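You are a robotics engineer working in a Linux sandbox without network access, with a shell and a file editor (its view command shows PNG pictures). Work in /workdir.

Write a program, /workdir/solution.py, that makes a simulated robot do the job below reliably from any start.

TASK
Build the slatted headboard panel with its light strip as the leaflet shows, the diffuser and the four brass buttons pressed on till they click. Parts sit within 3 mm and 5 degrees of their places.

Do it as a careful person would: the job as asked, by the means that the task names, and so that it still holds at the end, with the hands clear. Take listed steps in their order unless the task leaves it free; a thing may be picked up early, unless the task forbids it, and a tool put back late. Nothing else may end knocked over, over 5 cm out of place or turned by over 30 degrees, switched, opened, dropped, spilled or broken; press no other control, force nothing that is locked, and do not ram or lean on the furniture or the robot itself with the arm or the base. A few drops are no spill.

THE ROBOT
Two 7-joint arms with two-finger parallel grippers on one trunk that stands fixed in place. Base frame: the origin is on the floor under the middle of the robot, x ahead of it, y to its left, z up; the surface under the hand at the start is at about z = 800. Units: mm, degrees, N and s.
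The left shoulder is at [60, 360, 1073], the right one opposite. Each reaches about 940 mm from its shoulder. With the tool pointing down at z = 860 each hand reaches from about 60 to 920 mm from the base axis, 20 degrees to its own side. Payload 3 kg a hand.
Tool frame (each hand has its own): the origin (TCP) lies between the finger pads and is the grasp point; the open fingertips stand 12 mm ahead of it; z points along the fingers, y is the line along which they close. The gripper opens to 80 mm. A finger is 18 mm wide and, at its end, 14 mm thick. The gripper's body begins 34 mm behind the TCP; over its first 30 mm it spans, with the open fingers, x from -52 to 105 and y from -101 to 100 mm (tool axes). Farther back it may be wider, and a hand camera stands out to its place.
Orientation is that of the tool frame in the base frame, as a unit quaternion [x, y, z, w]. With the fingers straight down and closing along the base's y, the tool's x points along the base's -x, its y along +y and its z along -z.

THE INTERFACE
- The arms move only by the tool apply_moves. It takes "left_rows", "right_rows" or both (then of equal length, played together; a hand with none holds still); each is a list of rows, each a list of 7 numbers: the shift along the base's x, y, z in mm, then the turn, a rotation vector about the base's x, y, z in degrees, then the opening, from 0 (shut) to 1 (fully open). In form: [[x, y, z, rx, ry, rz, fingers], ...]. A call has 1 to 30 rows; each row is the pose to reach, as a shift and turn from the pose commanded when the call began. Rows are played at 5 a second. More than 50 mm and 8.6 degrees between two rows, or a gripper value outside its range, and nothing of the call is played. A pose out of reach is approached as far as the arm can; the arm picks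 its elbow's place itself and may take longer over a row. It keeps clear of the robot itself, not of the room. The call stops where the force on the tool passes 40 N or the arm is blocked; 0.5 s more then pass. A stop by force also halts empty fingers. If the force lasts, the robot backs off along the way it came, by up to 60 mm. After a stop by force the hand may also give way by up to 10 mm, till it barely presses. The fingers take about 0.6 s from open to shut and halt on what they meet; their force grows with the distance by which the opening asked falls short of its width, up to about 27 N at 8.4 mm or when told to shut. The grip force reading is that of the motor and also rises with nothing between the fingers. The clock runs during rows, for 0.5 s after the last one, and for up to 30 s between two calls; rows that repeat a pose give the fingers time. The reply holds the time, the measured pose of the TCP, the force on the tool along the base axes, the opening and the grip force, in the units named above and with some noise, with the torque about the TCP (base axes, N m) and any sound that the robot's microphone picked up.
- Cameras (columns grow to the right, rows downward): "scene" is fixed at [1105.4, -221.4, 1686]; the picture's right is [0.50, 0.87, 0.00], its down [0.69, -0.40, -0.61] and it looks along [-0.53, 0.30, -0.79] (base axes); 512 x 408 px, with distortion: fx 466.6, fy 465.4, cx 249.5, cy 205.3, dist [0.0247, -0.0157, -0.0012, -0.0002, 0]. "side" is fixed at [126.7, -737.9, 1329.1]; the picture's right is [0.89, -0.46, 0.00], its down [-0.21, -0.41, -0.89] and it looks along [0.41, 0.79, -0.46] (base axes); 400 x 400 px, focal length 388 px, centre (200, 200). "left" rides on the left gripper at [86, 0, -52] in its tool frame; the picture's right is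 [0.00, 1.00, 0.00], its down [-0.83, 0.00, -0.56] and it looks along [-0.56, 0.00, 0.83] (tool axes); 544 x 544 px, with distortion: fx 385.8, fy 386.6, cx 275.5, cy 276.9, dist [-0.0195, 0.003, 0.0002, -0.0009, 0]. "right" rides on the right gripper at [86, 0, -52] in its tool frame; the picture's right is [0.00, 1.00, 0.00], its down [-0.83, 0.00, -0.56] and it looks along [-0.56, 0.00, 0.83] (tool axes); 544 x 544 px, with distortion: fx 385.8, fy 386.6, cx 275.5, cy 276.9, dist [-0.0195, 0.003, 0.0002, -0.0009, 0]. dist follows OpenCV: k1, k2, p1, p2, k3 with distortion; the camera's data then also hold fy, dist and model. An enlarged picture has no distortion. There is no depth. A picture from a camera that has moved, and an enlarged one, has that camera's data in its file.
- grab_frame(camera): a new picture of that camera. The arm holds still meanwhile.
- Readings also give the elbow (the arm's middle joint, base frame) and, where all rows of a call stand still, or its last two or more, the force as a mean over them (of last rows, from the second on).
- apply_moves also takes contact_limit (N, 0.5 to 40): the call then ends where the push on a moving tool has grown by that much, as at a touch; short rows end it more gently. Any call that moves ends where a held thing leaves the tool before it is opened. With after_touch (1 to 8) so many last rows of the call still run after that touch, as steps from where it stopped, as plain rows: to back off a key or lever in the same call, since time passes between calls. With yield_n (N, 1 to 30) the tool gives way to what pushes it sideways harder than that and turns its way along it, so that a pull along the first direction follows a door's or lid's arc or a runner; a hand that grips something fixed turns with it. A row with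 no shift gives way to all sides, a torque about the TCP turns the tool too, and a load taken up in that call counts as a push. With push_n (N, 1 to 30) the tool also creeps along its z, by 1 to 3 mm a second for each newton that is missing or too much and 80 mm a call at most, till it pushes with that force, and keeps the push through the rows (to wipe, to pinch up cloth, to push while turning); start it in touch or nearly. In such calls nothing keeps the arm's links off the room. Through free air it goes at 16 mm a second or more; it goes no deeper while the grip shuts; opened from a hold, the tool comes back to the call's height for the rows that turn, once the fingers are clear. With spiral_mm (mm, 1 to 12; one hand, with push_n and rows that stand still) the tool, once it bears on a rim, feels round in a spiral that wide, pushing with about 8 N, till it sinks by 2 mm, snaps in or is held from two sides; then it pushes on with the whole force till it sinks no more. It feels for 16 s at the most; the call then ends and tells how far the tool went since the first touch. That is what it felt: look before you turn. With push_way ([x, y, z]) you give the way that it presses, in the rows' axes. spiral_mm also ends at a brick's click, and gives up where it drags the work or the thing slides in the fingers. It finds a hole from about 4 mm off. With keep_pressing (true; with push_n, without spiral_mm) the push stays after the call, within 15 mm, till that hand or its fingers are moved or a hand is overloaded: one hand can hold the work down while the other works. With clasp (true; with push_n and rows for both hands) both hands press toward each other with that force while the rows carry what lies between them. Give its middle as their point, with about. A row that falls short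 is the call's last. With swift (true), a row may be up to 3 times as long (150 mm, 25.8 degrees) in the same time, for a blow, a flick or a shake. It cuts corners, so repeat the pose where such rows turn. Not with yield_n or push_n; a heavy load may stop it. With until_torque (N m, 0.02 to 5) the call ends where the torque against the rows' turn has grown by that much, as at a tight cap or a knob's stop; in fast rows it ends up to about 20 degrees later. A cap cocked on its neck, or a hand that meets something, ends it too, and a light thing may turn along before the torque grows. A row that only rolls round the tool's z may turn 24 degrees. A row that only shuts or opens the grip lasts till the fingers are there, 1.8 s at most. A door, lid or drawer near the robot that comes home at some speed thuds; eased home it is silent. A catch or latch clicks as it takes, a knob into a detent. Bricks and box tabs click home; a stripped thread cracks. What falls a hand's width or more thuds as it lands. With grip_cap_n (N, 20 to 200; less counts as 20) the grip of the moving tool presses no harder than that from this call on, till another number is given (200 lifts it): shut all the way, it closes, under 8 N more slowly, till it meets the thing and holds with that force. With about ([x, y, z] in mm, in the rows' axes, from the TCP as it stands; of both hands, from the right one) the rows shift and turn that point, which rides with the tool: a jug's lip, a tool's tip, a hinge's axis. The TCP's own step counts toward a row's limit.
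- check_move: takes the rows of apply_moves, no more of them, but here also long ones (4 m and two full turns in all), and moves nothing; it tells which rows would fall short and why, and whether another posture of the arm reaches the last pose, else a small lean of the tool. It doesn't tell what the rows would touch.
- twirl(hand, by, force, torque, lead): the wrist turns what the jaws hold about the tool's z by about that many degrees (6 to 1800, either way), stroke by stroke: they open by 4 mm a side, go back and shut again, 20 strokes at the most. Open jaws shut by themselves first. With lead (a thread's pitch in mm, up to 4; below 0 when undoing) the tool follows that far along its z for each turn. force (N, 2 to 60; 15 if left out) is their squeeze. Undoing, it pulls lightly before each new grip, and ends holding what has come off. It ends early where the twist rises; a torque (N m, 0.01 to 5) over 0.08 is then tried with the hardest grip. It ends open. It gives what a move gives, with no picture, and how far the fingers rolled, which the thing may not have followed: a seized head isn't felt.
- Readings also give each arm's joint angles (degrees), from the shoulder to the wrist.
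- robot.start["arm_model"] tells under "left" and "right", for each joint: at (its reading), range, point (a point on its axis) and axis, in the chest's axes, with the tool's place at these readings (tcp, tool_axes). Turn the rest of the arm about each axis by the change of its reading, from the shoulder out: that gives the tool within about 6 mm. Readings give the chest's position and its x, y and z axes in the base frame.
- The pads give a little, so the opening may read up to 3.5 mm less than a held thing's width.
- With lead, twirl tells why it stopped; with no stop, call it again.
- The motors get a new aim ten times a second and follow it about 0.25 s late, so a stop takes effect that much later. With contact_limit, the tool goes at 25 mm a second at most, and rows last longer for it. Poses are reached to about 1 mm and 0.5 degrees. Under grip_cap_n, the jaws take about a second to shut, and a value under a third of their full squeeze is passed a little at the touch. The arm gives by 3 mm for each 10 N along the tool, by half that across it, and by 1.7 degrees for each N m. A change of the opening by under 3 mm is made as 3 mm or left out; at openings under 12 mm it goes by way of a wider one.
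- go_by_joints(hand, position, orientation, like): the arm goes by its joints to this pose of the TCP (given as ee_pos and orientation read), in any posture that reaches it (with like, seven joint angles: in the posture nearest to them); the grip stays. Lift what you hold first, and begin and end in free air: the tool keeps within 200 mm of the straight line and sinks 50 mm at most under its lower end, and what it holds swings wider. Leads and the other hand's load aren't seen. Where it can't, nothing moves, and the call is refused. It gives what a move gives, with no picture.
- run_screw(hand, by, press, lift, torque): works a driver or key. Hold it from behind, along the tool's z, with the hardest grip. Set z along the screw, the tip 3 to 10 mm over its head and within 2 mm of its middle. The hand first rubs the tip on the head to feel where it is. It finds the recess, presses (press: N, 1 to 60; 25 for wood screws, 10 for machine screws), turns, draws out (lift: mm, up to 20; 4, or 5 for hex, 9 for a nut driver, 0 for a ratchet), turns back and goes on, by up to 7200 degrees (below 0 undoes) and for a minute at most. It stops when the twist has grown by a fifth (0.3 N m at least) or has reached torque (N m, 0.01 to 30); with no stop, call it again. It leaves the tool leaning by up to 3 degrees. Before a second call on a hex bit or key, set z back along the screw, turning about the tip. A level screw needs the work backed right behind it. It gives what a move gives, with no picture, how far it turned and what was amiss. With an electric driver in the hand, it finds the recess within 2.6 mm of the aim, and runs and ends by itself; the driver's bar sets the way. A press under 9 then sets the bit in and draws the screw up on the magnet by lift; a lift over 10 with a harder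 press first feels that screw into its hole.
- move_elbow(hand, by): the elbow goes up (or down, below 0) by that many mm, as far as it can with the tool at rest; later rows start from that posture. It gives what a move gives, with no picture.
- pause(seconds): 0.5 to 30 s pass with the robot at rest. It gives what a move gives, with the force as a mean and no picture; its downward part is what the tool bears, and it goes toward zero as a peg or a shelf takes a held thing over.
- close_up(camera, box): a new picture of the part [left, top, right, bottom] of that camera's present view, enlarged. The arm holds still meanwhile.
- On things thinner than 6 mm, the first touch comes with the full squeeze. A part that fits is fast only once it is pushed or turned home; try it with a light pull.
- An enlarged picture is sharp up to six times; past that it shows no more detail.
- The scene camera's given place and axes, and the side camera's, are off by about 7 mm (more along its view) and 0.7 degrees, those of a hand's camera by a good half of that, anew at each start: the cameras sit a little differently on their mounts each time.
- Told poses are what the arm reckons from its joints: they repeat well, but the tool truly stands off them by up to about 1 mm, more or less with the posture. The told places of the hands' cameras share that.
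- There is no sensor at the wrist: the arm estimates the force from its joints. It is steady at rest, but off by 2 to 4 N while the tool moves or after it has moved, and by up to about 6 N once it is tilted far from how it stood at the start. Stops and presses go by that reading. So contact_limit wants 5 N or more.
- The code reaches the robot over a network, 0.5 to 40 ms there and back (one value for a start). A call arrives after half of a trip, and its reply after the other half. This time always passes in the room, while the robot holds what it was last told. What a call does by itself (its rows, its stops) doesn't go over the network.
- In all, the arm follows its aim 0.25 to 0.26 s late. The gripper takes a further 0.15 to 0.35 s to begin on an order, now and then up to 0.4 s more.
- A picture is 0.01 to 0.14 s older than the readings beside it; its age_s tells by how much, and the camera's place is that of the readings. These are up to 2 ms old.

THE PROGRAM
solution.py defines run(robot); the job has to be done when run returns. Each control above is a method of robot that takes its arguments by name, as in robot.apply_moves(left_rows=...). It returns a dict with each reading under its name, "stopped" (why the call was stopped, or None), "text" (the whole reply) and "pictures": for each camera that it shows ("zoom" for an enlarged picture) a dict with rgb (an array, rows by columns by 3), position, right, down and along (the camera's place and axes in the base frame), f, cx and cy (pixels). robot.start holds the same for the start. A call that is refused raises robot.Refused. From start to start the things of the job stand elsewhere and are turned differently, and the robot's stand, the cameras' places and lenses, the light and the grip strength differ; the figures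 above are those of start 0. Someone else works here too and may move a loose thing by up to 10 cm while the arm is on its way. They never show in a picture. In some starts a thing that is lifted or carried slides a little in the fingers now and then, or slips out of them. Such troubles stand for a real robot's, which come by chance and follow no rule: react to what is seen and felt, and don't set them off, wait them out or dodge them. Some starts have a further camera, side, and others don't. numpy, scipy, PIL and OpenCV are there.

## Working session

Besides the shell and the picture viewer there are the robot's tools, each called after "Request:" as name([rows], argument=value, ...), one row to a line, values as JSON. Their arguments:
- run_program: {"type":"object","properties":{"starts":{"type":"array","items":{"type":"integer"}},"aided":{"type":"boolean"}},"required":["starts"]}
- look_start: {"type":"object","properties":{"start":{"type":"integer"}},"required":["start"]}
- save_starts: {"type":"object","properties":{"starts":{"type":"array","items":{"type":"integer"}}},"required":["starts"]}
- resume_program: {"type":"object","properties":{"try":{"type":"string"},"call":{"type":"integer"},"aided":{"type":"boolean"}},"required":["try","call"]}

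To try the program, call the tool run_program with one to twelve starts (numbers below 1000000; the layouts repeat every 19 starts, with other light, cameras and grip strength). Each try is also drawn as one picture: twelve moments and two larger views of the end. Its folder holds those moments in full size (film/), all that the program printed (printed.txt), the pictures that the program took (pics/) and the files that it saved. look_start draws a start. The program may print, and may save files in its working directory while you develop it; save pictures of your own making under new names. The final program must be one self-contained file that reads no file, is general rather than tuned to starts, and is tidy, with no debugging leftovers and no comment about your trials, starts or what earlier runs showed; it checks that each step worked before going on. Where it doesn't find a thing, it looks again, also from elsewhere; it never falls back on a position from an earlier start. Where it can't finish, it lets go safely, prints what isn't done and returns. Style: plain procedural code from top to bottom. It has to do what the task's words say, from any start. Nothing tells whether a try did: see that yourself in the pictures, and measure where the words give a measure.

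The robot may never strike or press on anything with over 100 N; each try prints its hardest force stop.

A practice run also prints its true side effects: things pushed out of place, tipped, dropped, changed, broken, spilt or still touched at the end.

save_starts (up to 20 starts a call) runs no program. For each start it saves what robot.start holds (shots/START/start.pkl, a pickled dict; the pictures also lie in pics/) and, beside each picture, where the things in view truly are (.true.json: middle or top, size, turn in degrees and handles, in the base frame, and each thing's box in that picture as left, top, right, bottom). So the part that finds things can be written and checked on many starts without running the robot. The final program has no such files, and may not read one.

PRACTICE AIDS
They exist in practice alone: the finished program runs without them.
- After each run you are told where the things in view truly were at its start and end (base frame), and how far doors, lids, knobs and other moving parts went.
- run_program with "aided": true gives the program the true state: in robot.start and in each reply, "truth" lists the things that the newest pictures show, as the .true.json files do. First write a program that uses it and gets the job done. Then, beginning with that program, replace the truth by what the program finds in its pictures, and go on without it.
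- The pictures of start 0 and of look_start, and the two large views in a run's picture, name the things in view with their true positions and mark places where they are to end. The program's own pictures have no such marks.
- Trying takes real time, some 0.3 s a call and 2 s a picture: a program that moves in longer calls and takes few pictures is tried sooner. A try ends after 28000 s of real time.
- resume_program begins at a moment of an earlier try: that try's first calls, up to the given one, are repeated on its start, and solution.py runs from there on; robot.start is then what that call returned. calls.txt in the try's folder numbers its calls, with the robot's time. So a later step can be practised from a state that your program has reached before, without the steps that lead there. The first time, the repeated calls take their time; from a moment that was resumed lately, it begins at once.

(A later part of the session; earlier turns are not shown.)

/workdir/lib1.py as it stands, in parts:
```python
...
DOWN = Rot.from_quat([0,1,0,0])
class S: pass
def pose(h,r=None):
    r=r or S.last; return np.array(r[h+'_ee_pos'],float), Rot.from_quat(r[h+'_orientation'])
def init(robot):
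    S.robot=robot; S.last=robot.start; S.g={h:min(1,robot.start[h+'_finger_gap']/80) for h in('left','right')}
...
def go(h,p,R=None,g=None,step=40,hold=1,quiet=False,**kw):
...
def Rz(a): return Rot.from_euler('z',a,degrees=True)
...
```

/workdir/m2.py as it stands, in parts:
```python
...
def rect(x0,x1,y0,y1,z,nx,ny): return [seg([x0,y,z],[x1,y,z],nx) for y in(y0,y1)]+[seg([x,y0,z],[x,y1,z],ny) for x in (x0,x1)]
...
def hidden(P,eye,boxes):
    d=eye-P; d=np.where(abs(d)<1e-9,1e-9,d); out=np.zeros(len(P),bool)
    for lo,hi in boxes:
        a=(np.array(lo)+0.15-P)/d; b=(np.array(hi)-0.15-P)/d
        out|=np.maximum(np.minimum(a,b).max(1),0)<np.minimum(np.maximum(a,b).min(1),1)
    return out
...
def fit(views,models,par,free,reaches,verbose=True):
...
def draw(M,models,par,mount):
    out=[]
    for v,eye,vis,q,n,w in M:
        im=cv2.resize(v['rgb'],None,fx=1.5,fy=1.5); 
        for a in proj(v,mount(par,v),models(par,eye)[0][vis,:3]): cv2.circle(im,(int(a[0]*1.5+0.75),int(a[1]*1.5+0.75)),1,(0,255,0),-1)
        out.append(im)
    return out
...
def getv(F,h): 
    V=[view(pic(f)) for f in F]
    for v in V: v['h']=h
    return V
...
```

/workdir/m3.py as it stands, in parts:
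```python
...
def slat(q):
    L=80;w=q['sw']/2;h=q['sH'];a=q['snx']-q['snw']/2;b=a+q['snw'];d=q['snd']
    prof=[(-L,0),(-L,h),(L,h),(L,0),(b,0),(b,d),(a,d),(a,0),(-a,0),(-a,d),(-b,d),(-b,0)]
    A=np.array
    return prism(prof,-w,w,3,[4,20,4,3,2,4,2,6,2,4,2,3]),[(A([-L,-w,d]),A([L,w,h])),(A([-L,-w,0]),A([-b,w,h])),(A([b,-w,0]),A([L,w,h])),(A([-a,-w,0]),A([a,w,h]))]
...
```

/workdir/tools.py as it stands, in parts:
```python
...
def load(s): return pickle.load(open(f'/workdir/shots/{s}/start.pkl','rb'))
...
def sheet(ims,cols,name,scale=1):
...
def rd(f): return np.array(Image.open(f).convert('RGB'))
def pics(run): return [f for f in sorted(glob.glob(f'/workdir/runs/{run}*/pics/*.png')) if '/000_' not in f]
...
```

```bash
cd /workdir; head -24 runs/005_start0/printed.txt; python3 -c "
from tools import *
F=pics('005'); print(len(F))
ims=[rd(f)[::-1,::-1] for f in F]
sheet([ims[i] for i in (0,1,2,3,4,5,12,13,14,15,16,17)],4,'v/a.png',0.8)
sheet(ims[18:21],3,'v/b.png')
"
```

```text
r e[-0.4  0.5 -0.1] [-0.1  0.1  0.2] [551.6, -69.5, 826.9] F [0.1, -2.8, -0.1] gap 31.5 0.0  8.0 
r grip [551.6, -69.5, 826.8] F [-0.09, -2.76, -0.07] gap 21.3 27.1  9.3 
r e[-0.1 -0.3 -1.1] [-0.1 -0.1 -0.2] [624.9, 129.7, 859.9] F [-0.1, -0.6, -0.2] gap 21.3 27.0  15.1 
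r e[ 0.7 -0.1  0.8] [-0.  -0.2 -0.2] [625.7, 129.9, 861.8] F [0.6, -1.2, -0.3] gap 21.3 27.2  16.0 
r e[-0.5  0.4  0.4] [-0.  -0.2  0.3] [624.5, 130.4, 861.4] F [1.3, -1.2, -1.0] gap 21.3 27.6  16.9 
r e[0.4 0.2 2.7] [-0.2  0.  -0.1] [625.4, 130.2, 838.7] F [-0.9, -3.8, 5.0] gap 21.3 27.0  19.0 
r pause [625.4, 130.2, 838.7] F [-0.82, -3.71, 5.11] gap 21.3 26.9  20.0 
r grip [625.3, 130.2, 838.8] F [0.78, -2.52, 0.34] gap 32.4 0.1  21.9 
r e[ 0.3  0.2 17.1] [-0.2  0.   0.1] [552.3, -122.8, 844.1] F [0.3, -2.7, 0.7] gap 29.4 0.1 stopped in row 3 (right hand): the force on the tool changed by as much as was asked; the commanded pose now lies on the row's line, as far along as the tool got 30.3 {'stopped in row 3 (right hand)': "the force on the tool changed by as much as was asked; the commanded pose now lies on the row's line, as far along as the tool got"}
r grip [552.3, -122.7, 844.1] F [0.87, -2.18, -0.58] gap 0.0 20.5  31.8 
r e[ 0.   0.  -0.5] [-0.  -0.   0.2] [535.0, 130.0, 860.5] F [-2.1, -2.3, -0.2] gap 0.0 19.4  37.3 
r e[ 0.1 -0.1  0.7] [ 0.2 -0.   0.2] [535.1, 129.9, 861.7] F [-1.5, -2.0, -1.4] gap 0.0 19.8  38.2 
r e[ 0.2  0.  -0.5] [ 0.2 -0.   0.2] [535.2, 130.0, 860.5] F [-0.6, -0.4, -1.0] gap 0.0 19.7  39.1 
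r e[0.1 0.  0.6] [ 0.2 -0.  -0.4] [535.1, 130.0, 836.6] F [0.0, -1.2, 0.4] gap 0.0 19.7  41.3 
r pause [535.2, 130.0, 836.8] F [-0.08, -1.13, 0.31] gap 0.0 19.8  42.3 
r grip [535.1, 130.0, 836.8] F [0.08, -1.61, -0.24] gap 32.1 0.0  43.8 
l e[-0.3 -0.3  0.3] [ 0.1 -0.1 -0. ] [574.7, 404.7, 839.3] F [-0.5, 0.4, 1.2] gap 32.1 0.0  55.7 
l grip [574.7, 404.7, 839.2] F [-0.36, 0.26, 1.42] gap 19.2 26.6  57.2 
l e[0.5 0.2 0.8] [ 0.3 -0.1  0. ] [580.5, 166.2, 877.8] F [-1.2, 1.0, -1.0] gap 19.2 27.0  62.9 
l e[ 0.9  0.4 -0.5] [-0.1  0.2  0. ] [580.9, 166.4, 876.5] F [-0.4, 0.9, -0.4] gap 19.2 27.4  63.8 
l e[-0.8 -0.1  0.6] [-0.1 -0.3  0. ] [579.2, 165.9, 877.6] F [-1.2, 1.6, 0.0] gap 19.2 26.7  64.7 
l e[ 0.3 -0.6  1.7] [ 0.1 -0.3  0. ] [580.3, 165.4, 855.7] F [-0.5, -0.1, 4.5] gap 19.2 26.3  66.7 
l pause [580.3, 165.5, 855.7] F [-0.31, -0.13, 3.98] gap 19.2 26.9  67.7 
l grip [580.3, 165.5, 855.8] F [-0.46, 0.17, 0.42] gap 23.4 0.0  69.2 
21
```

View /workdir/v/a.png

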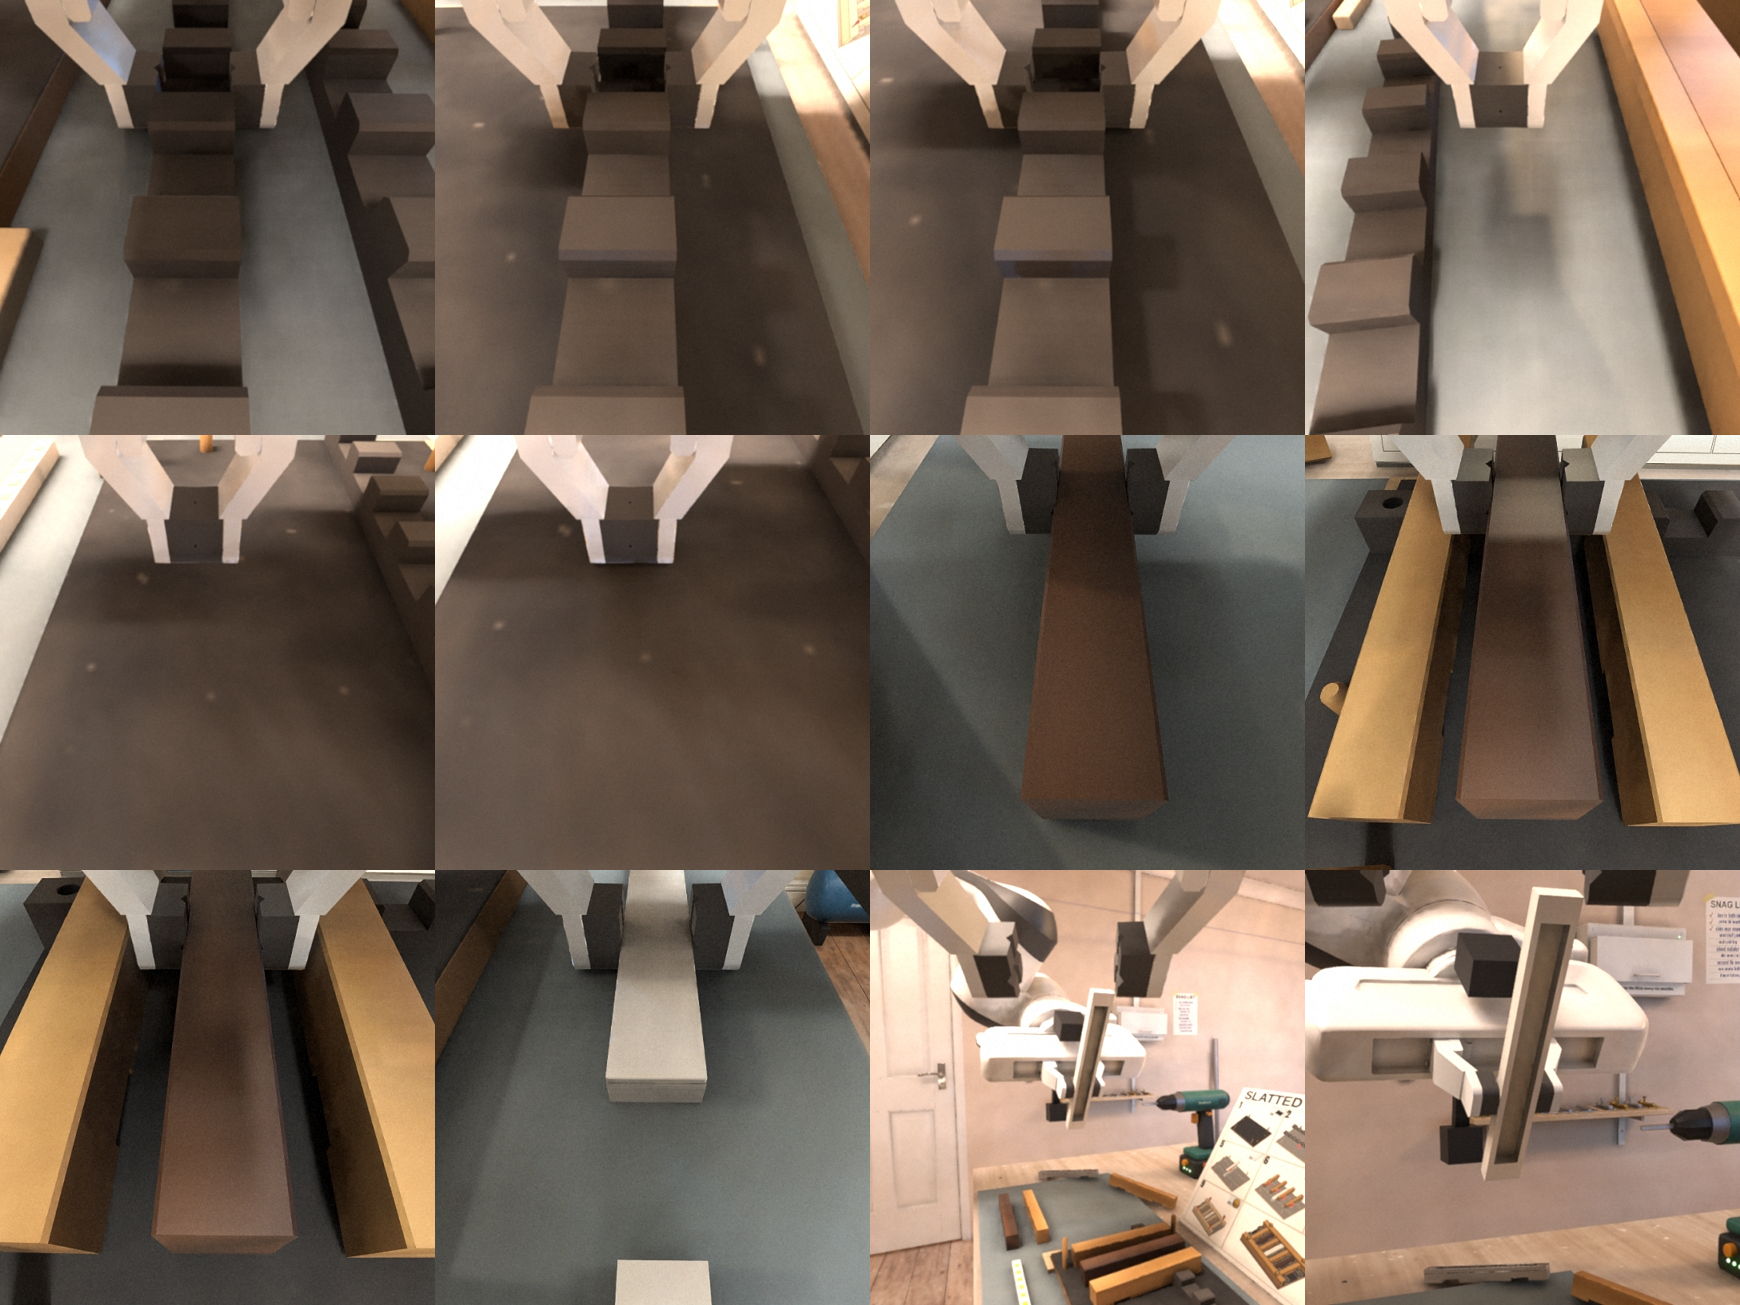

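View /workdir/v/b.png

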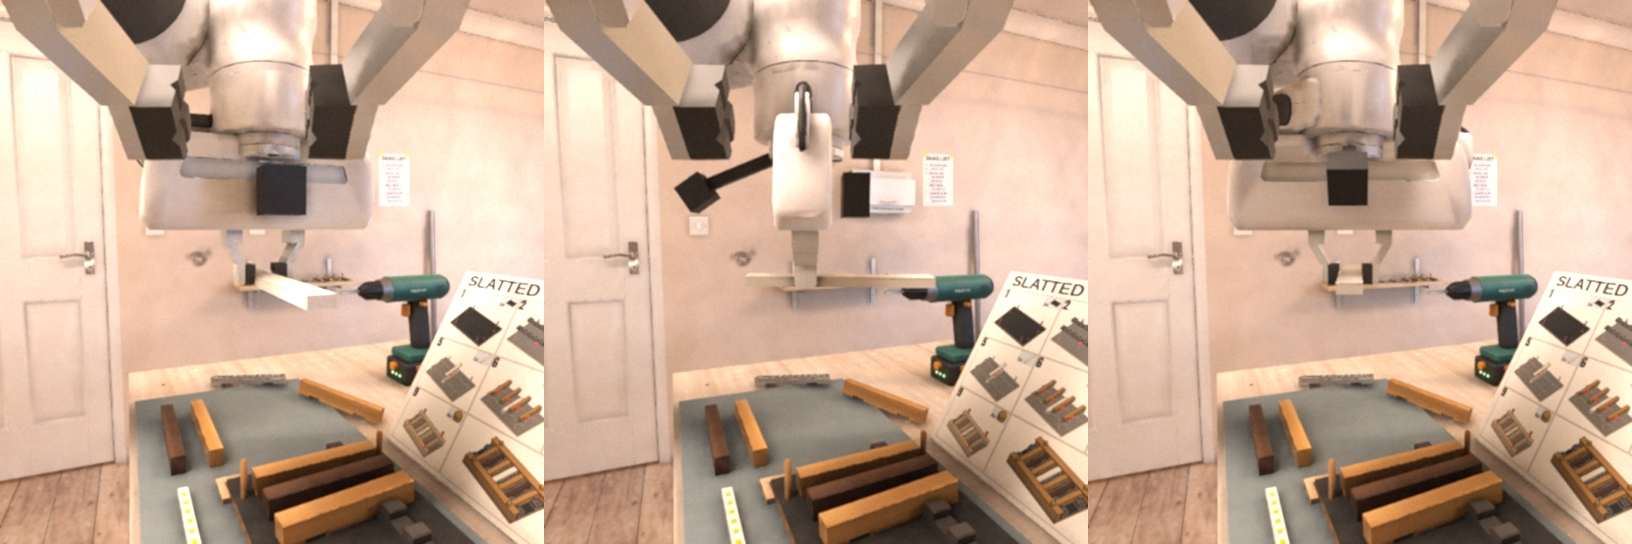

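```bash
cd /workdir; cat lib1.py > solution.py; cat >> solution.py <<'E'
def run(robot):
    init(robot)
    h='left'
    go(h,[580,166,950],DOWN,hold=3)
    rng=np.random.default_rng(0)
    for name,sh,n,kw in (('tiny',0.1,2,{}),('s.3',0.3,2,{}),('s1',1,2,{}),('z3',3,2,{}),('z3cl',3,2,dict(contact_limit=10)),('z3long',3,8,{})):
        p0,R0=pose(h); c=p0.copy(); out=[]
        for k in range(7):
            d=np.array([sh,0,0]) if name[0]!='z' else np.array([0,0,-sh])
            r=S.last=robot.apply_moves(left_rows=[list(d)+[0,0,0,1]]*n,**kw); c+=d
            out.append(np.round(pose(h)[0]-c,1).tolist()+np.round((pose(h)[1]*R0.inv()).as_rotvec(degrees=True),1).tolist())
        print(name,' '.join(str(o).replace(' ','') for o in out))
    go(h,[520,380,1000],Rz(-90)*DOWN)
    r=robot.check_move(left_rows=[[-200,25,0,0,0,0,1],[-200,25,-160,0,0,0,1],[-248,-25,-160,0,0,0,1]]); print({k:v for k,v in r.items() if k!='text'})
    r=robot.check_move(left_rows=[[-50,25,0,0,0,0,1],[0,0,0,0,0,-170,1]]); print(r['text'])
    r=robot.check_move(left_rows=[[-50,25,0,0,0,0,1]]); print(r)
E
```

```text
(no output)
```

Request:
run_program(starts=[0])

```text
start 0: the program ran to its end; ended at 52 s after 47 calls; force stops 0; side effects: none; picture: runs/006_start0/film.png
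truly, at the start (base frame, mm): notched batten middle [552.0, -70.0, 822.0], turned 0.0 degrees; oak capping rail middle [552.0, -180.0, 831.0], turned 0.0 degrees; notched batten middle [552.0, -123.0, 822.0], turned 0.0 degrees; oak capping rail middle [552.0, -242.0, 831.0], turned 0.0 degrees; walnut slat middle [422.0, 405.0, 825.0], turned 0.0 degrees; oak slat middle [473.0, 405.0, 825.0], turned 0.0 degrees; oak slat middle [524.0, 405.0, 825.0], turned 0.0 degrees; oak slat middle [575.0, 405.0, 825.0], turned 0.0 degrees; walnut slat middle [626.0, 405.0, 825.0], turned 0.0 degrees; oak slat middle [725.0, 431.0, 823.0], turned -144.0 degrees; aluminium light channel middle [598.0, 589.0, 819.0], turned 57.0 degrees; light strip middle [422.0, 218.0, 817.0], turned 0.0 degrees; opal diffuser middle [422.0, 42.0, 816.0], turned 0.0 degrees; brass cover button middle [533.0, -284.0, 819.0], turned 178.0 degrees; brass cover button middle [477.0, -341.0, 807.0], turned 106.0 degrees; brass cover button middle [746.0, -177.0, 807.0], turned 73.0 degrees
truly, at the end (base frame, mm): notched batten middle [552.0, -70.0, 822.0], turned 0.0 degrees; oak capping rail middle [552.0, -180.0, 831.0], turned 0.0 degrees; notched batten middle [552.0, -123.0, 822.0], turned 0.0 degrees; oak capping rail middle [552.0, -242.0, 831.0], turned 0.0 degrees; walnut slat middle [422.0, 405.0, 825.0], turned 0.0 degrees; oak slat middle [473.0, 405.0, 825.0], turned 0.0 degrees; oak slat middle [524.0, 405.0, 825.0], turned 0.0 degrees; oak slat middle [575.0, 405.0, 825.0], turned 0.0 degrees; walnut slat middle [626.0, 405.0, 825.0], turned 0.0 degrees; oak slat middle [725.0, 431.0, 823.0], turned -144.0 degrees; aluminium light channel middle [598.0, 589.0, 819.0],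 turned 57.0 degrees; light strip middle [422.0, 218.0, 817.0], turned 0.0 degrees; opal diffuser middle [422.0, 42.0, 816.0], turned 0.0 degrees; brass cover button middle [533.0, -284.0, 819.0], turned 178.0 degrees; brass cover button middle [477.0, -341.0, 807.0], turned 106.0 degrees; brass cover button middle [746.0, -177.0, 807.0], turned 73.0 degrees
l e[-0.5  0.3  0.2] [ 0.   0.  -0.1] [579.5, 166.3, 950.2] F [-0.41, -0.03, -0.04] gap 80.1 0.1  2.4 
tiny [-0.1,0.1,0.1,0.0,0.0,0.0] [-0.2,0.1,0.0,0.0,0.0,0.0] [-0.4,0.1,0.0,0.0,0.0,0.0] [-0.5,0.1,0.0,0.0,0.0,0.0] [-0.5,0.1,0.0,0.0,0.0,0.0] [0.2,-0.2,0.0,0.0,0.0,0.0] [0.1,-0.2,0.1,0.0,0.0,0.0]
s.3 [-0.3,0.0,-0.1,0.0,0.0,0.0] [0.1,0.9,-0.2,0.0,0.0,0.0] [-0.2,0.9,-0.1,0.0,0.0,0.0] [0.3,0.3,-0.3,0.0,0.0,0.0] [0.0,0.3,-0.2,0.0,0.0,0.0] [-0.3,0.3,-0.2,0.0,0.0,0.0] [-0.6,0.3,-0.2,0.0,0.0,0.0]
s1 [0.3,0.2,0.1,0.0,0.0,0.0] [0.0,-0.2,0.0,0.0,0.0,0.0] [0.4,0.0,0.2,0.0,0.0,0.0] [0.3,-0.5,0.0,0.0,0.0,0.0] [1.1,0.0,-0.1,0.0,0.0,0.0] [0.6,-0.3,0.3,0.0,0.0,0.0] [0.6,0.4,0.1,0.0,0.0,0.0]
z3 [0.3,-0.1,-0.2,0.0,0.0,0.0] [0.6,-0.2,0.2,0.0,0.0,0.0] [0.3,-0.4,-0.3,0.0,0.0,0.0] [0.2,-0.4,-0.2,0.0,0.0,0.0] [0.6,-0.4,0.1,0.0,0.0,0.0] [0.7,-0.6,0.1,0.0,0.0,0.0] [0.6,-0.6,-0.1,0.0,0.0,0.0]
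z3cl [-0.3,0.1,0.0,0.0,0.0,0.0] [-0.2,0.2,0.0,0.0,0.0,0.0] [-0.2,0.1,-0.3,0.0,0.0,0.0] [-0.8,0.4,0.0,0.0,0.0,0.0] [-0.7,0.8,-0.2,0.0,0.0,0.0] [-0.6,0.4,0.0,0.0,0.0,0.0] [-0.5,0.4,-0.1,0.0,0.0,0.0]
z3long [-0.1,0.0,0.0,0.0,0.0,0.0] [-0.2,0.0,0.3,0.0,0.0,0.0] [0.0,0.1,0.6,0.0,0.0,0.0] [-0.1,0.1,0.8,0.0,0.0,0.0] [0.0,0.2,0.7,0.0,0.0,0.0] [0.2,0.1,0.7,0.0,0.0,0.0] [0.0,0.0,0.8,0.0,0.0,0.0]
l e[-0.2 -0.5 -0.5] [-0.   0.2 -0. ] [519.8, 379.5, 999.5] F [0.5, 0.5, 0.3] gap 80.1 0.1  52.1 
{'stopped': None, 'left hand would fall short': 'row 3 (row 3: joint 4 at its end (1 is at the shoulder); short by 59.0 mm and 0.0 degrees; another posture of the arm reaches the last pose)', 'pictures': {}}
every row is in reach
{'stopped': None, 'text': 'every row is in reach', 'every row is in reach': '', 'pictures': {}}
```

```bash
cd /workdir; cat > m4.py <<'E'
from m3 import *
par=pickle.load(open('v/par2.pkl','rb'))
def place6(E,B,q,pre):
    R=Rot.from_euler('ZYX',[q[pre+'yaw'],q[pre+'pit'],q[pre+'rol']],degrees=True).as_matrix(); t=np.array([q[pre+k] for k in 'xyz'])
    return R,t
import m2
def chan(q,eye):
    E,B=slat(dict(sw=q['cw'],sH=q['cH'],snx=45,snw=q['cnw'],snd=q['cnd']))
    E+=rect(-q['gl']/2,q['gl']/2,-q['gw']/2,q['gw']/2,q['cH'],20,6)
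    R,t=place6(E,B,q,'c_'); E=np.vstack(E); e=(eye-t)@R
    hid=hidden(E[:,:3],e,B)
    G=np.vstack(rect(-q['gl']/2,q['gl']/2,-q['gw']/2,q['gw']/2,q['cH']-q['gd'],20,6))
    X=G[:,:3]+(e-G[:,:3])*(q['gd']/(e[2]-G[:,2]))[:,None]
    hid=np.r_[hid,(abs(X[:,0])>q['gl']/2)|(abs(X[:,1])>q['gw']/2)]; E=np.vstack([E,G])
    if 'eye' not in cache or not any(np.allclose(eye,k,atol=1) for k,_ in cache['eye']): cache.setdefault('eye',[]).append((eye,hid))
    hid=[h for k,h in cache['eye'] if np.allclose(eye,k,atol=1)][0]
    E=E[~hid]
    return np.hstack([E[:,:3]@R.T+t,E[:,3:]@R.T]),[]
cache={}
par.update(cw=20,cH=18,cnw=23,cnd=4,gl=131,gw=13,gd=5,c_x=596.5,c_y=589,c_z=811.5,c_yaw=-33,c_pit=-10,c_rol=-4)
V=getv(pics('003')[14:18],'L')
P=['c_x','c_y','c_z','c_yaw','c_pit','c_rol']
par,M,mount=fit(V[::2],chan,par,P,[6,4,3,2]); cache.clear()
par,M,mount=fit(V,chan,par,P+'cw cH cnw cnd gl gw gd'.split(),[1.5,1,0.7])
sheet(draw(M,chan,par,mount),2,'v/a.png')
E
python3 m4.py
```

```text
6 334 med 0.644
4 334 med 0.496
3 335 med 0.331
2 335 med 0.238
{'c_x': 597.85, 'c_y': 586.72, 'c_z': 811.04, 'c_yaw': -32.12, 'c_pit': -6.47, 'c_rol': -8.07}
1.5 629 med 0.118
1 624 med 0.11
0.7 626 med 0.111
{'c_x': 597.7, 'c_y': 586.53, 'c_z': 812.21, 'c_yaw': -32.09, 'c_pit': -6.42, 'c_rol': -10.22, 'cw': 20.26, 'cH': 16.47, 'cnw': 22.6, 'cnd': 3.61, 'gl': 131.83, 'gw': 13.25, 'gd': 5.0}
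```

View /workdir/v/a.png

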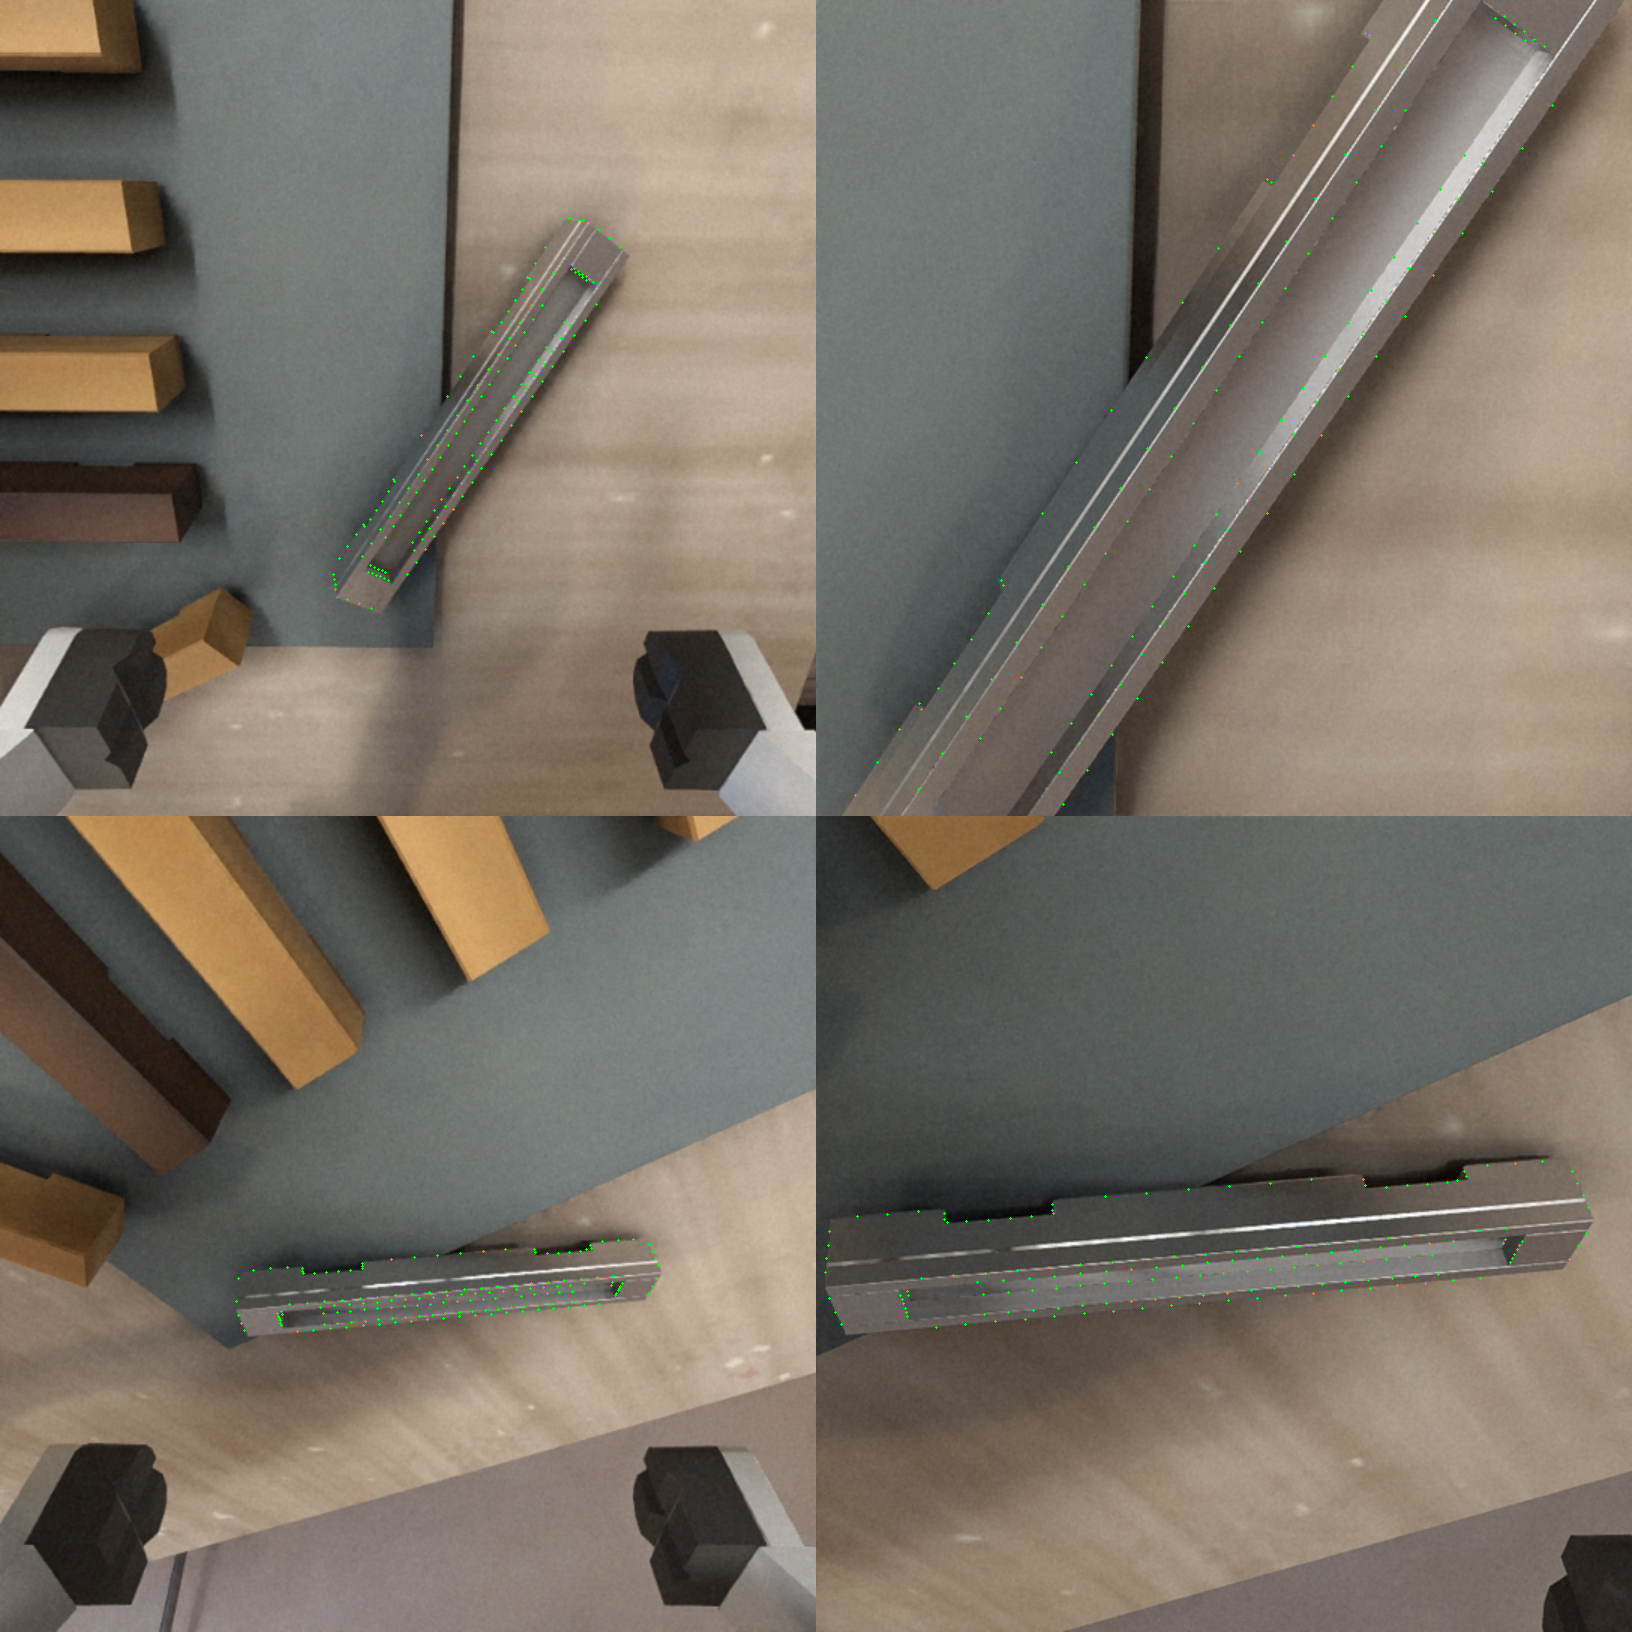

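```bash
cd /workdir; cat > lib2.py <<'E'
import numpy as np, pickle
from scipy.spatial.transform import Rotation as Rot
DOWN=np.diag([-1.,1,-1])
SH={'left':np.array([60,360,1073.]),'right':np.array([60,-360,1073.])}
SIDE={'left':1,'right':-1}
CAM=np.array([86.,0,-52]); ALONG=np.array([-0.5625,0,0.8268])
S={}
def rot(axis,deg): return Rot.from_euler(axis,deg,degrees=True).as_matrix()
def turn(v): return Rot.from_rotvec(v,degrees=True).as_matrix()
def rvec(R): return Rot.from_matrix(R).as_rotvec(degrees=True)
def told(h):
    r=S['last']; return np.array(r[h+'_ee_pos'],float),Rot.from_quat(r[h+'_orientation']).as_matrix()
def init(robot):
    S.update(robot=robot,last=robot.start); S['cmd']={h:told(h) for h in SH}; S['open']={h:80 for h in SH}
def bearing(h,p): return np.degrees(np.arctan2(p[1]-SH[h][1],p[0]-SH[h][0]))
def split(h,p,R):
    z=R[:,2]; ax=np.cross([0,0,-1],z); n=np.linalg.norm(ax)
    lean=ax/max(n,1e-9)*np.degrees(np.arctan2(n,-z[2]))
    flat=turn(-lean)@R@DOWN; yaw=np.degrees(np.arctan2(flat[1,0],flat[0,0]))
    mid=bearing(h,p-207*z)-45*SIDE[h]
    return lean,mid+(yaw-mid+180)%360-180,mid
def margin(h,p,R):
    z=R[:,2]; F=p-207*z-SH[h]; f=F
    for _ in range(3):
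        u=f-(f@z)*z; W=F-88*u/np.linalg.norm(u); d=np.linalg.norm(W); a=W/d
        up=np.array([0,0,1.])-a[2]*a; up/=np.linalg.norm(up)
        ang=np.arccos(np.clip((d*d+393**2-327**2)/(2*d*393),-1,1))+np.radians(12)
        f=np.cos(ang)*a-np.sin(ang)*up
    lean,yaw,mid=split(h,p,R)
    return min(d-213,715-d,3*(160-abs(yaw-mid)),3*np.degrees(np.arccos(f@z)))
def rows_for(h,way,g,step=45):
    p0,R0=S['cmd'][h]; pa,Ra=p0,R0; out=[]
    for p,R in way:
        la,ya,_=split(h,pa,Ra); lb,yb,_=split(h,p,R)
        n=int(max(1,np.ceil(np.linalg.norm(p-pa)/step),np.ceil((abs(yb-ya)+np.linalg.norm(lb-la))/8)))
        for t in np.arange(1,n+1)/n: out.append((pa+(p-pa)*t,turn(la+(lb-la)*t)@rot('z',ya+(yb-ya)*t)@DOWN))
        pa,Ra=p,R
    return out
def go(h,way,g=None,step=45,**kw):
    g=S['open'][h] if g is None else g; S['open'][h]=g
    P=rows_for(h,way,g,step); P.append(P[-1])
    while P:
        part,P=P[:30],P[30:]; p0,R0=S['cmd'][h]
        r=S['last']=S['robot'].apply_moves(**{h+'_rows':[[*map(float,p-p0),*map(float,rvec(R@R0.T)),g/80] for p,R in part]},**kw)
        p,R=told(h); e=np.linalg.norm(p-part[-1][0]); a=np.linalg.norm(rvec(R@part[-1][1].T))
        bad=r['stopped'] or e>3 or a>1.5
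        S['cmd'][h]=(p,R) if bad else part[-1]
        if bad: print('SHORT',h,part[-1][0].round(),round(e,1),round(a,1),r['stopped'],r[h+'_joint angles'],'margin',margin(h,*part[-1]),r['text'].split('\n')[0]); return False
    return True
def view_pose(target,dist,yaw,tilt,ahead=6):
    R=rot('z',yaw)@rot('y',34.2-tilt)@DOWN
    d=rot('z',yaw)@np.array([np.sin(np.radians(tilt-ahead)),0,-np.cos(np.radians(tilt-ahead))])
    return np.array(target,float)-dist*d-R@CAM,R
def look(h,target,dist,yaw,tilt):
    for dt in (0,8,-8,16,24,32):
        p,R=view_pose(target,dist,yaw,tilt+dt)
        if margin(h,p,R)>25: break
    else: print('no view',h,target,yaw,tilt); return None
    go(h,[(p,R)])
    return shot(h)
def shot(h): return S['robot'].grab_frame(camera=h)['pictures'][h]
def proj(p,X):
    d=np.asarray(X,float)-p['position']; z=d@p['along']
    return np.stack([p['cx']+p['f']*(d@p['right'])/z,p['cy']+p.get('fy',p['f'])*(d@p['down'])/z],-1)
def zoom(h,p,X,half):
    u,v=proj(p,X); u=min(max(u,half),544-half); v=min(max(v,half),544-half)
    return S['robot'].close_up(camera=h,box=[float(u-half),float(v-half),float(u+half),float(v+half)])['pictures']['zoom']
E
cat lib2.py > solution.py; cat >> solution.py <<'E'
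def run(robot):
    init(robot); T=robot.start['truth']
    T=T['things'] if isinstance(T,dict) else T
    ls=[t for t in T if t['name']=='light strip'][0]['centre']; C=np.array([ls[0]+158,ls[1]-88,824.])
    log=[]
    def rec(tag,h,p):
        if p is not None: log.append((tag,h,p,S['last'][h+'_finger_gap']))
        return p
    def park(h): go(h,[(np.array([330,SIDE[h]*640,1180.]),rot('z',SIDE[h]*20)@DOWN)])
    for h in SH:
        p,R=told(h); go(h,[(np.array([p[0],p[1],1200.]),R)])
    for h,o in (('left','right'),('right','left')):
        park(o)
        if h=='left': rec('over',h,look(h,[530,80,824],500,0,14))
        b=bearing(h,C)
        for dy,tilt,d in ((0,10,370),(65,30,330),(-65,30,330),(0,45,330)):
            rec('cal',h,look(h,C,d,b+dy,tilt))
        Z=C+([20,350,0] if h=='left' else [0,-330,0])
        rec('zone',h,look(h,Z,450,0,10)); rec('zone',h,look(h,Z,430,0,35))
        for t in T:
            c=np.array(t['centre'])
            if h=='left' and t['yaw']!=0 and ('slat' in t['name'] or 'channel' in t['name']):
                y=(t['yaw']+90)%180-90
                rec('near',h,look(h,c,270,y,30))
                y=(t['yaw']+180)%180-90
                rec('near',h,look(h,c,230,y,25))
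            if h=='right' and 'button' in t['name'] and (t['tilt']!=0 or len(log)<14):
                for y in(-35,35):
                    p=look(h,c,200,y,30)
                    if p: rec('button',h,zoom(h,p,c,45))
    pickle.dump(dict(C=C,T=T,log=log),open('survey.pkl','wb'))
E
```

```text
(no output)
```

Request:
run_program(starts=[20,27,32], aided=true)

```text
start 20: the program ran to its end; ended at 76 s after 56 calls; force stops 0; side effects: none; picture: runs/007_start20/film.png
truly, at the start (base frame, mm): notched batten middle [452.0, -220.0, 822.0], turned 0.0 degrees; oak capping rail middle [452.0, -330.0, 831.0], turned 0.0 degrees; notched batten middle [452.0, -273.0, 822.0], turned 0.0 degrees; oak capping rail middle [452.0, -392.0, 831.0], turned 0.0 degrees; walnut slat middle [312.0, 319.0, 825.0], turned -15.0 degrees; oak slat middle [580.0, 376.0, 825.0], turned -167.0 degrees; oak slat middle [424.0, 255.0, 825.0], turned 0.0 degrees; oak slat middle [475.0, 255.0, 825.0], turned 0.0 degrees; walnut slat middle [526.0, 255.0, 825.0], turned 0.0 degrees; oak slat middle [662.0, 228.0, 820.0], turned 80.0 degrees; aluminium light channel middle [457.0, 435.0, 820.0], turned -27.0 degrees; light strip middle [322.0, 68.0, 817.0], turned 0.0 degrees; opal diffuser middle [322.0, -108.0, 816.0], turned 0.0 degrees; brass cover button middle [604.0, -505.0, 809.0], turned -152.0 degrees; brass cover button middle [625.0, -268.0, 807.0], turned -131.0 degrees; brass cover button middle [468.0, -489.0, 809.0], turned -176.0 degrees
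truly, at the end (base frame, mm): notched batten middle [452.0, -220.0, 822.0], turned 0.0 degrees; oak capping rail middle [452.0, -330.0, 831.0], turned 0.0 degrees; notched batten middle [452.0, -273.0, 822.0], turned 0.0 degrees; oak capping rail middle [452.0, -392.0, 831.0], turned 0.0 degrees; walnut slat middle [312.0, 319.0, 825.0], turned -15.0 degrees; oak slat middle [580.0, 376.0, 825.0], turned -167.0 degrees; oak slat middle [424.0, 255.0, 825.0], turned 0.0 degrees; oak slat middle [475.0, 255.0, 825.0], turned 0.0 degrees; walnut slat middle [526.0, 255.0, 825.0], turned 0.0 degrees; oak slat middle [662.0, 228.0, 820.0], turned 80.0 degrees; aluminium light channel middle [457.0, 435.0, 820.0], turned -27.0 degrees; light strip middle [322.0, 68.0, 817.0], turned 0.0 degrees; opal diffuser middle [322.0, -108.0, 816.0], turned 0.0 degrees; brass cover button middle [604.0, -505.0, 809.0], turned -152.0 degrees; brass cover button middle [625.0, -268.0, 807.0], turned -131.0 degrees; brass cover button middle [468.0, -489.0, 809.0], turned -176.0 degrees
no view left [312. 319. 825.] 75.0 25

start 27: the program ran to its end; ended at 68 s after 48 calls; force stops 0; side effects: none; picture: runs/007_start27/film.png
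truly, at the start (base frame, mm): notched batten middle [602.0, -170.0, 822.0], turned 0.0 degrees; oak capping rail middle [602.0, -280.0, 831.0], turned 0.0 degrees; notched batten middle [602.0, -223.0, 822.0], turned 0.0 degrees; oak capping rail middle [602.0, -342.0, 831.0], turned 0.0 degrees; walnut slat middle [472.0, 305.0, 825.0], turned 0.0 degrees; oak slat middle [511.0, 511.0, 810.0], turned -83.0 degrees; oak slat middle [574.0, 305.0, 825.0], turned 0.0 degrees; oak slat middle [625.0, 305.0, 825.0], turned 0.0 degrees; walnut slat middle [676.0, 305.0, 825.0], turned 0.0 degrees; oak slat middle [808.0, 336.0, 814.0], turned 14.0 degrees; aluminium light channel middle [658.0, 486.0, 820.0], turned 162.0 degrees; light strip middle [472.0, 118.0, 817.0], turned 0.0 degrees; opal diffuser middle [472.0, -58.0, 816.0], turned 0.0 degrees; brass cover button middle [481.0, -441.0, 807.0], turned -136.0 degrees; brass cover button middle [528.0, -428.0, 809.0], turned -1.0 degrees; brass cover button middle [658.0, -440.0, 807.0], turned 124.0 degrees
truly, at the end (base frame, mm): notched batten middle [602.0, -170.0, 822.0], turned 0.0 degrees; oak capping rail middle [602.0, -280.0, 831.0], turned 0.0 degrees; notched batten middle [602.0, -223.0, 822.0], turned 0.0 degrees; oak capping rail middle [602.0, -342.0, 831.0], turned 0.0 degrees; walnut slat middle [472.0, 305.0, 825.0], turned 0.0 degrees; oak slat middle [511.0, 511.0, 810.0], turned -83.0 degrees; oak slat middle [574.0, 305.0, 825.0], turned 0.0 degrees; oak slat middle [625.0, 305.0, 825.0], turned 0.0 degrees; walnut slat middle [676.0, 305.0, 825.0], turned 0.0 degrees; oak slat middle [808.0, 336.0, 814.0], turned 14.0 degrees; aluminium light channel middle [658.0, 486.0, 820.0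], turned 162.0 degrees; light strip middle [472.0, 118.0, 817.0], turned 0.0 degrees; opal diffuser middle [472.0, -58.0, 816.0], turned 0.0 degrees; brass cover button middle [481.0, -441.0, 807.0], turned -136.0 degrees; brass cover button middle [528.0, -428.0, 809.0], turned -1.0 degrees; brass cover button middle [658.0, -440.0, 807.0], turned 124.0 degrees

start 32: the program ran to its end; ended at 65 s after 44 calls; force stops 0; side effects: none; picture: runs/007_start32/film.png
truly, at the start (base frame, mm): notched batten middle [502.0, -120.0, 822.0], turned 0.0 degrees; oak capping rail middle [502.0, -230.0, 831.0], turned 0.0 degrees; notched batten middle [502.0, -173.0, 822.0], turned 0.0 degrees; oak capping rail middle [502.0, -292.0, 831.0], turned 0.0 degrees; walnut slat middle [372.0, 355.0, 825.0], turned 0.0 degrees; oak slat middle [423.0, 355.0, 825.0], turned 0.0 degrees; oak slat middle [474.0, 355.0, 825.0], turned 0.0 degrees; oak slat middle [525.0, 355.0, 825.0], turned 0.0 degrees; walnut slat middle [576.0, 355.0, 825.0], turned 0.0 degrees; oak slat middle [705.0, 402.0, 814.0], turned 154.0 degrees; aluminium light channel middle [565.0, 540.0, 818.0], turned 111.0 degrees; light strip middle [372.0, 168.0, 817.0], turned 0.0 degrees; opal diffuser middle [372.0, -8.0, 816.0], turned 0.0 degrees; brass cover button middle [400.0, -345.0, 819.0], turned -90.0 degrees; brass cover button middle [399.0, -402.0, 807.0], turned -116.0 degrees; brass cover button middle [540.0, -402.0, 807.0], turned 134.0 degrees
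truly, at the end (base frame, mm): notched batten middle [502.0, -120.0, 822.0], turned 0.0 degrees; oak capping rail middle [502.0, -230.0, 831.0], turned 0.0 degrees; notched batten middle [502.0, -173.0, 822.0], turned 0.0 degrees; oak capping rail middle [502.0, -292.0, 831.0], turned 0.0 degrees; walnut slat middle [372.0, 355.0, 825.0], turned 0.0 degrees; oak slat middle [423.0, 355.0, 825.0], turned 0.0 degrees; oak slat middle [474.0, 355.0, 825.0], turned 0.0 degrees; oak slat middle [525.0, 355.0, 825.0], turned 0.0 degrees; walnut slat middle [576.0, 355.0, 825.0], turned 0.0 degrees; oak slat middle [705.0, 402.0, 814.0], turned 154.0 degrees; aluminium light channel middle [565.0, 540.0, 818.0], turned 111.0 degrees; light strip middle [372.0, 168.0, 817.0], turned 0.0 degrees; opal diffuser middle [372.0, -8.0, 816.0], turned 0.0 degrees; brass cover button middle [400.0, -345.0, 819.0], turned -90.0 degrees; brass cover button middle [399.0, -402.0, 807.0], turned -116.0 degrees; brass cover button middle [540.0, -402.0, 807.0], turned 134.0 degrees
```

```bash
cd /workdir; ls runs/007_start20; python3 -c "
from tools import *
ims=[];b=[]
for s in (20,27,32):
    d=pickle.load(open(f'runs/007_start{s}/survey.pkl','rb'))
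    b+=[p['rgb'][::-1,::-1] for t,h,p,g in d['log'] if t=='button']
    if s==27: ims+=[p['rgb'][::-1,::-1] for t,h,p,g in d['log'] if t in('over','zone')]+[[p['rgb'][::-1,::-1] for t,h,p,g in d['log'] if t=='near'][0]]
sheet(ims,3,'v/a.png',0.9); sheet(b,6,'v/b.png',0.45)
"
```

```text
calls.txt
film
film.png
pics
printed.txt
solution.py
survey.pkl
```

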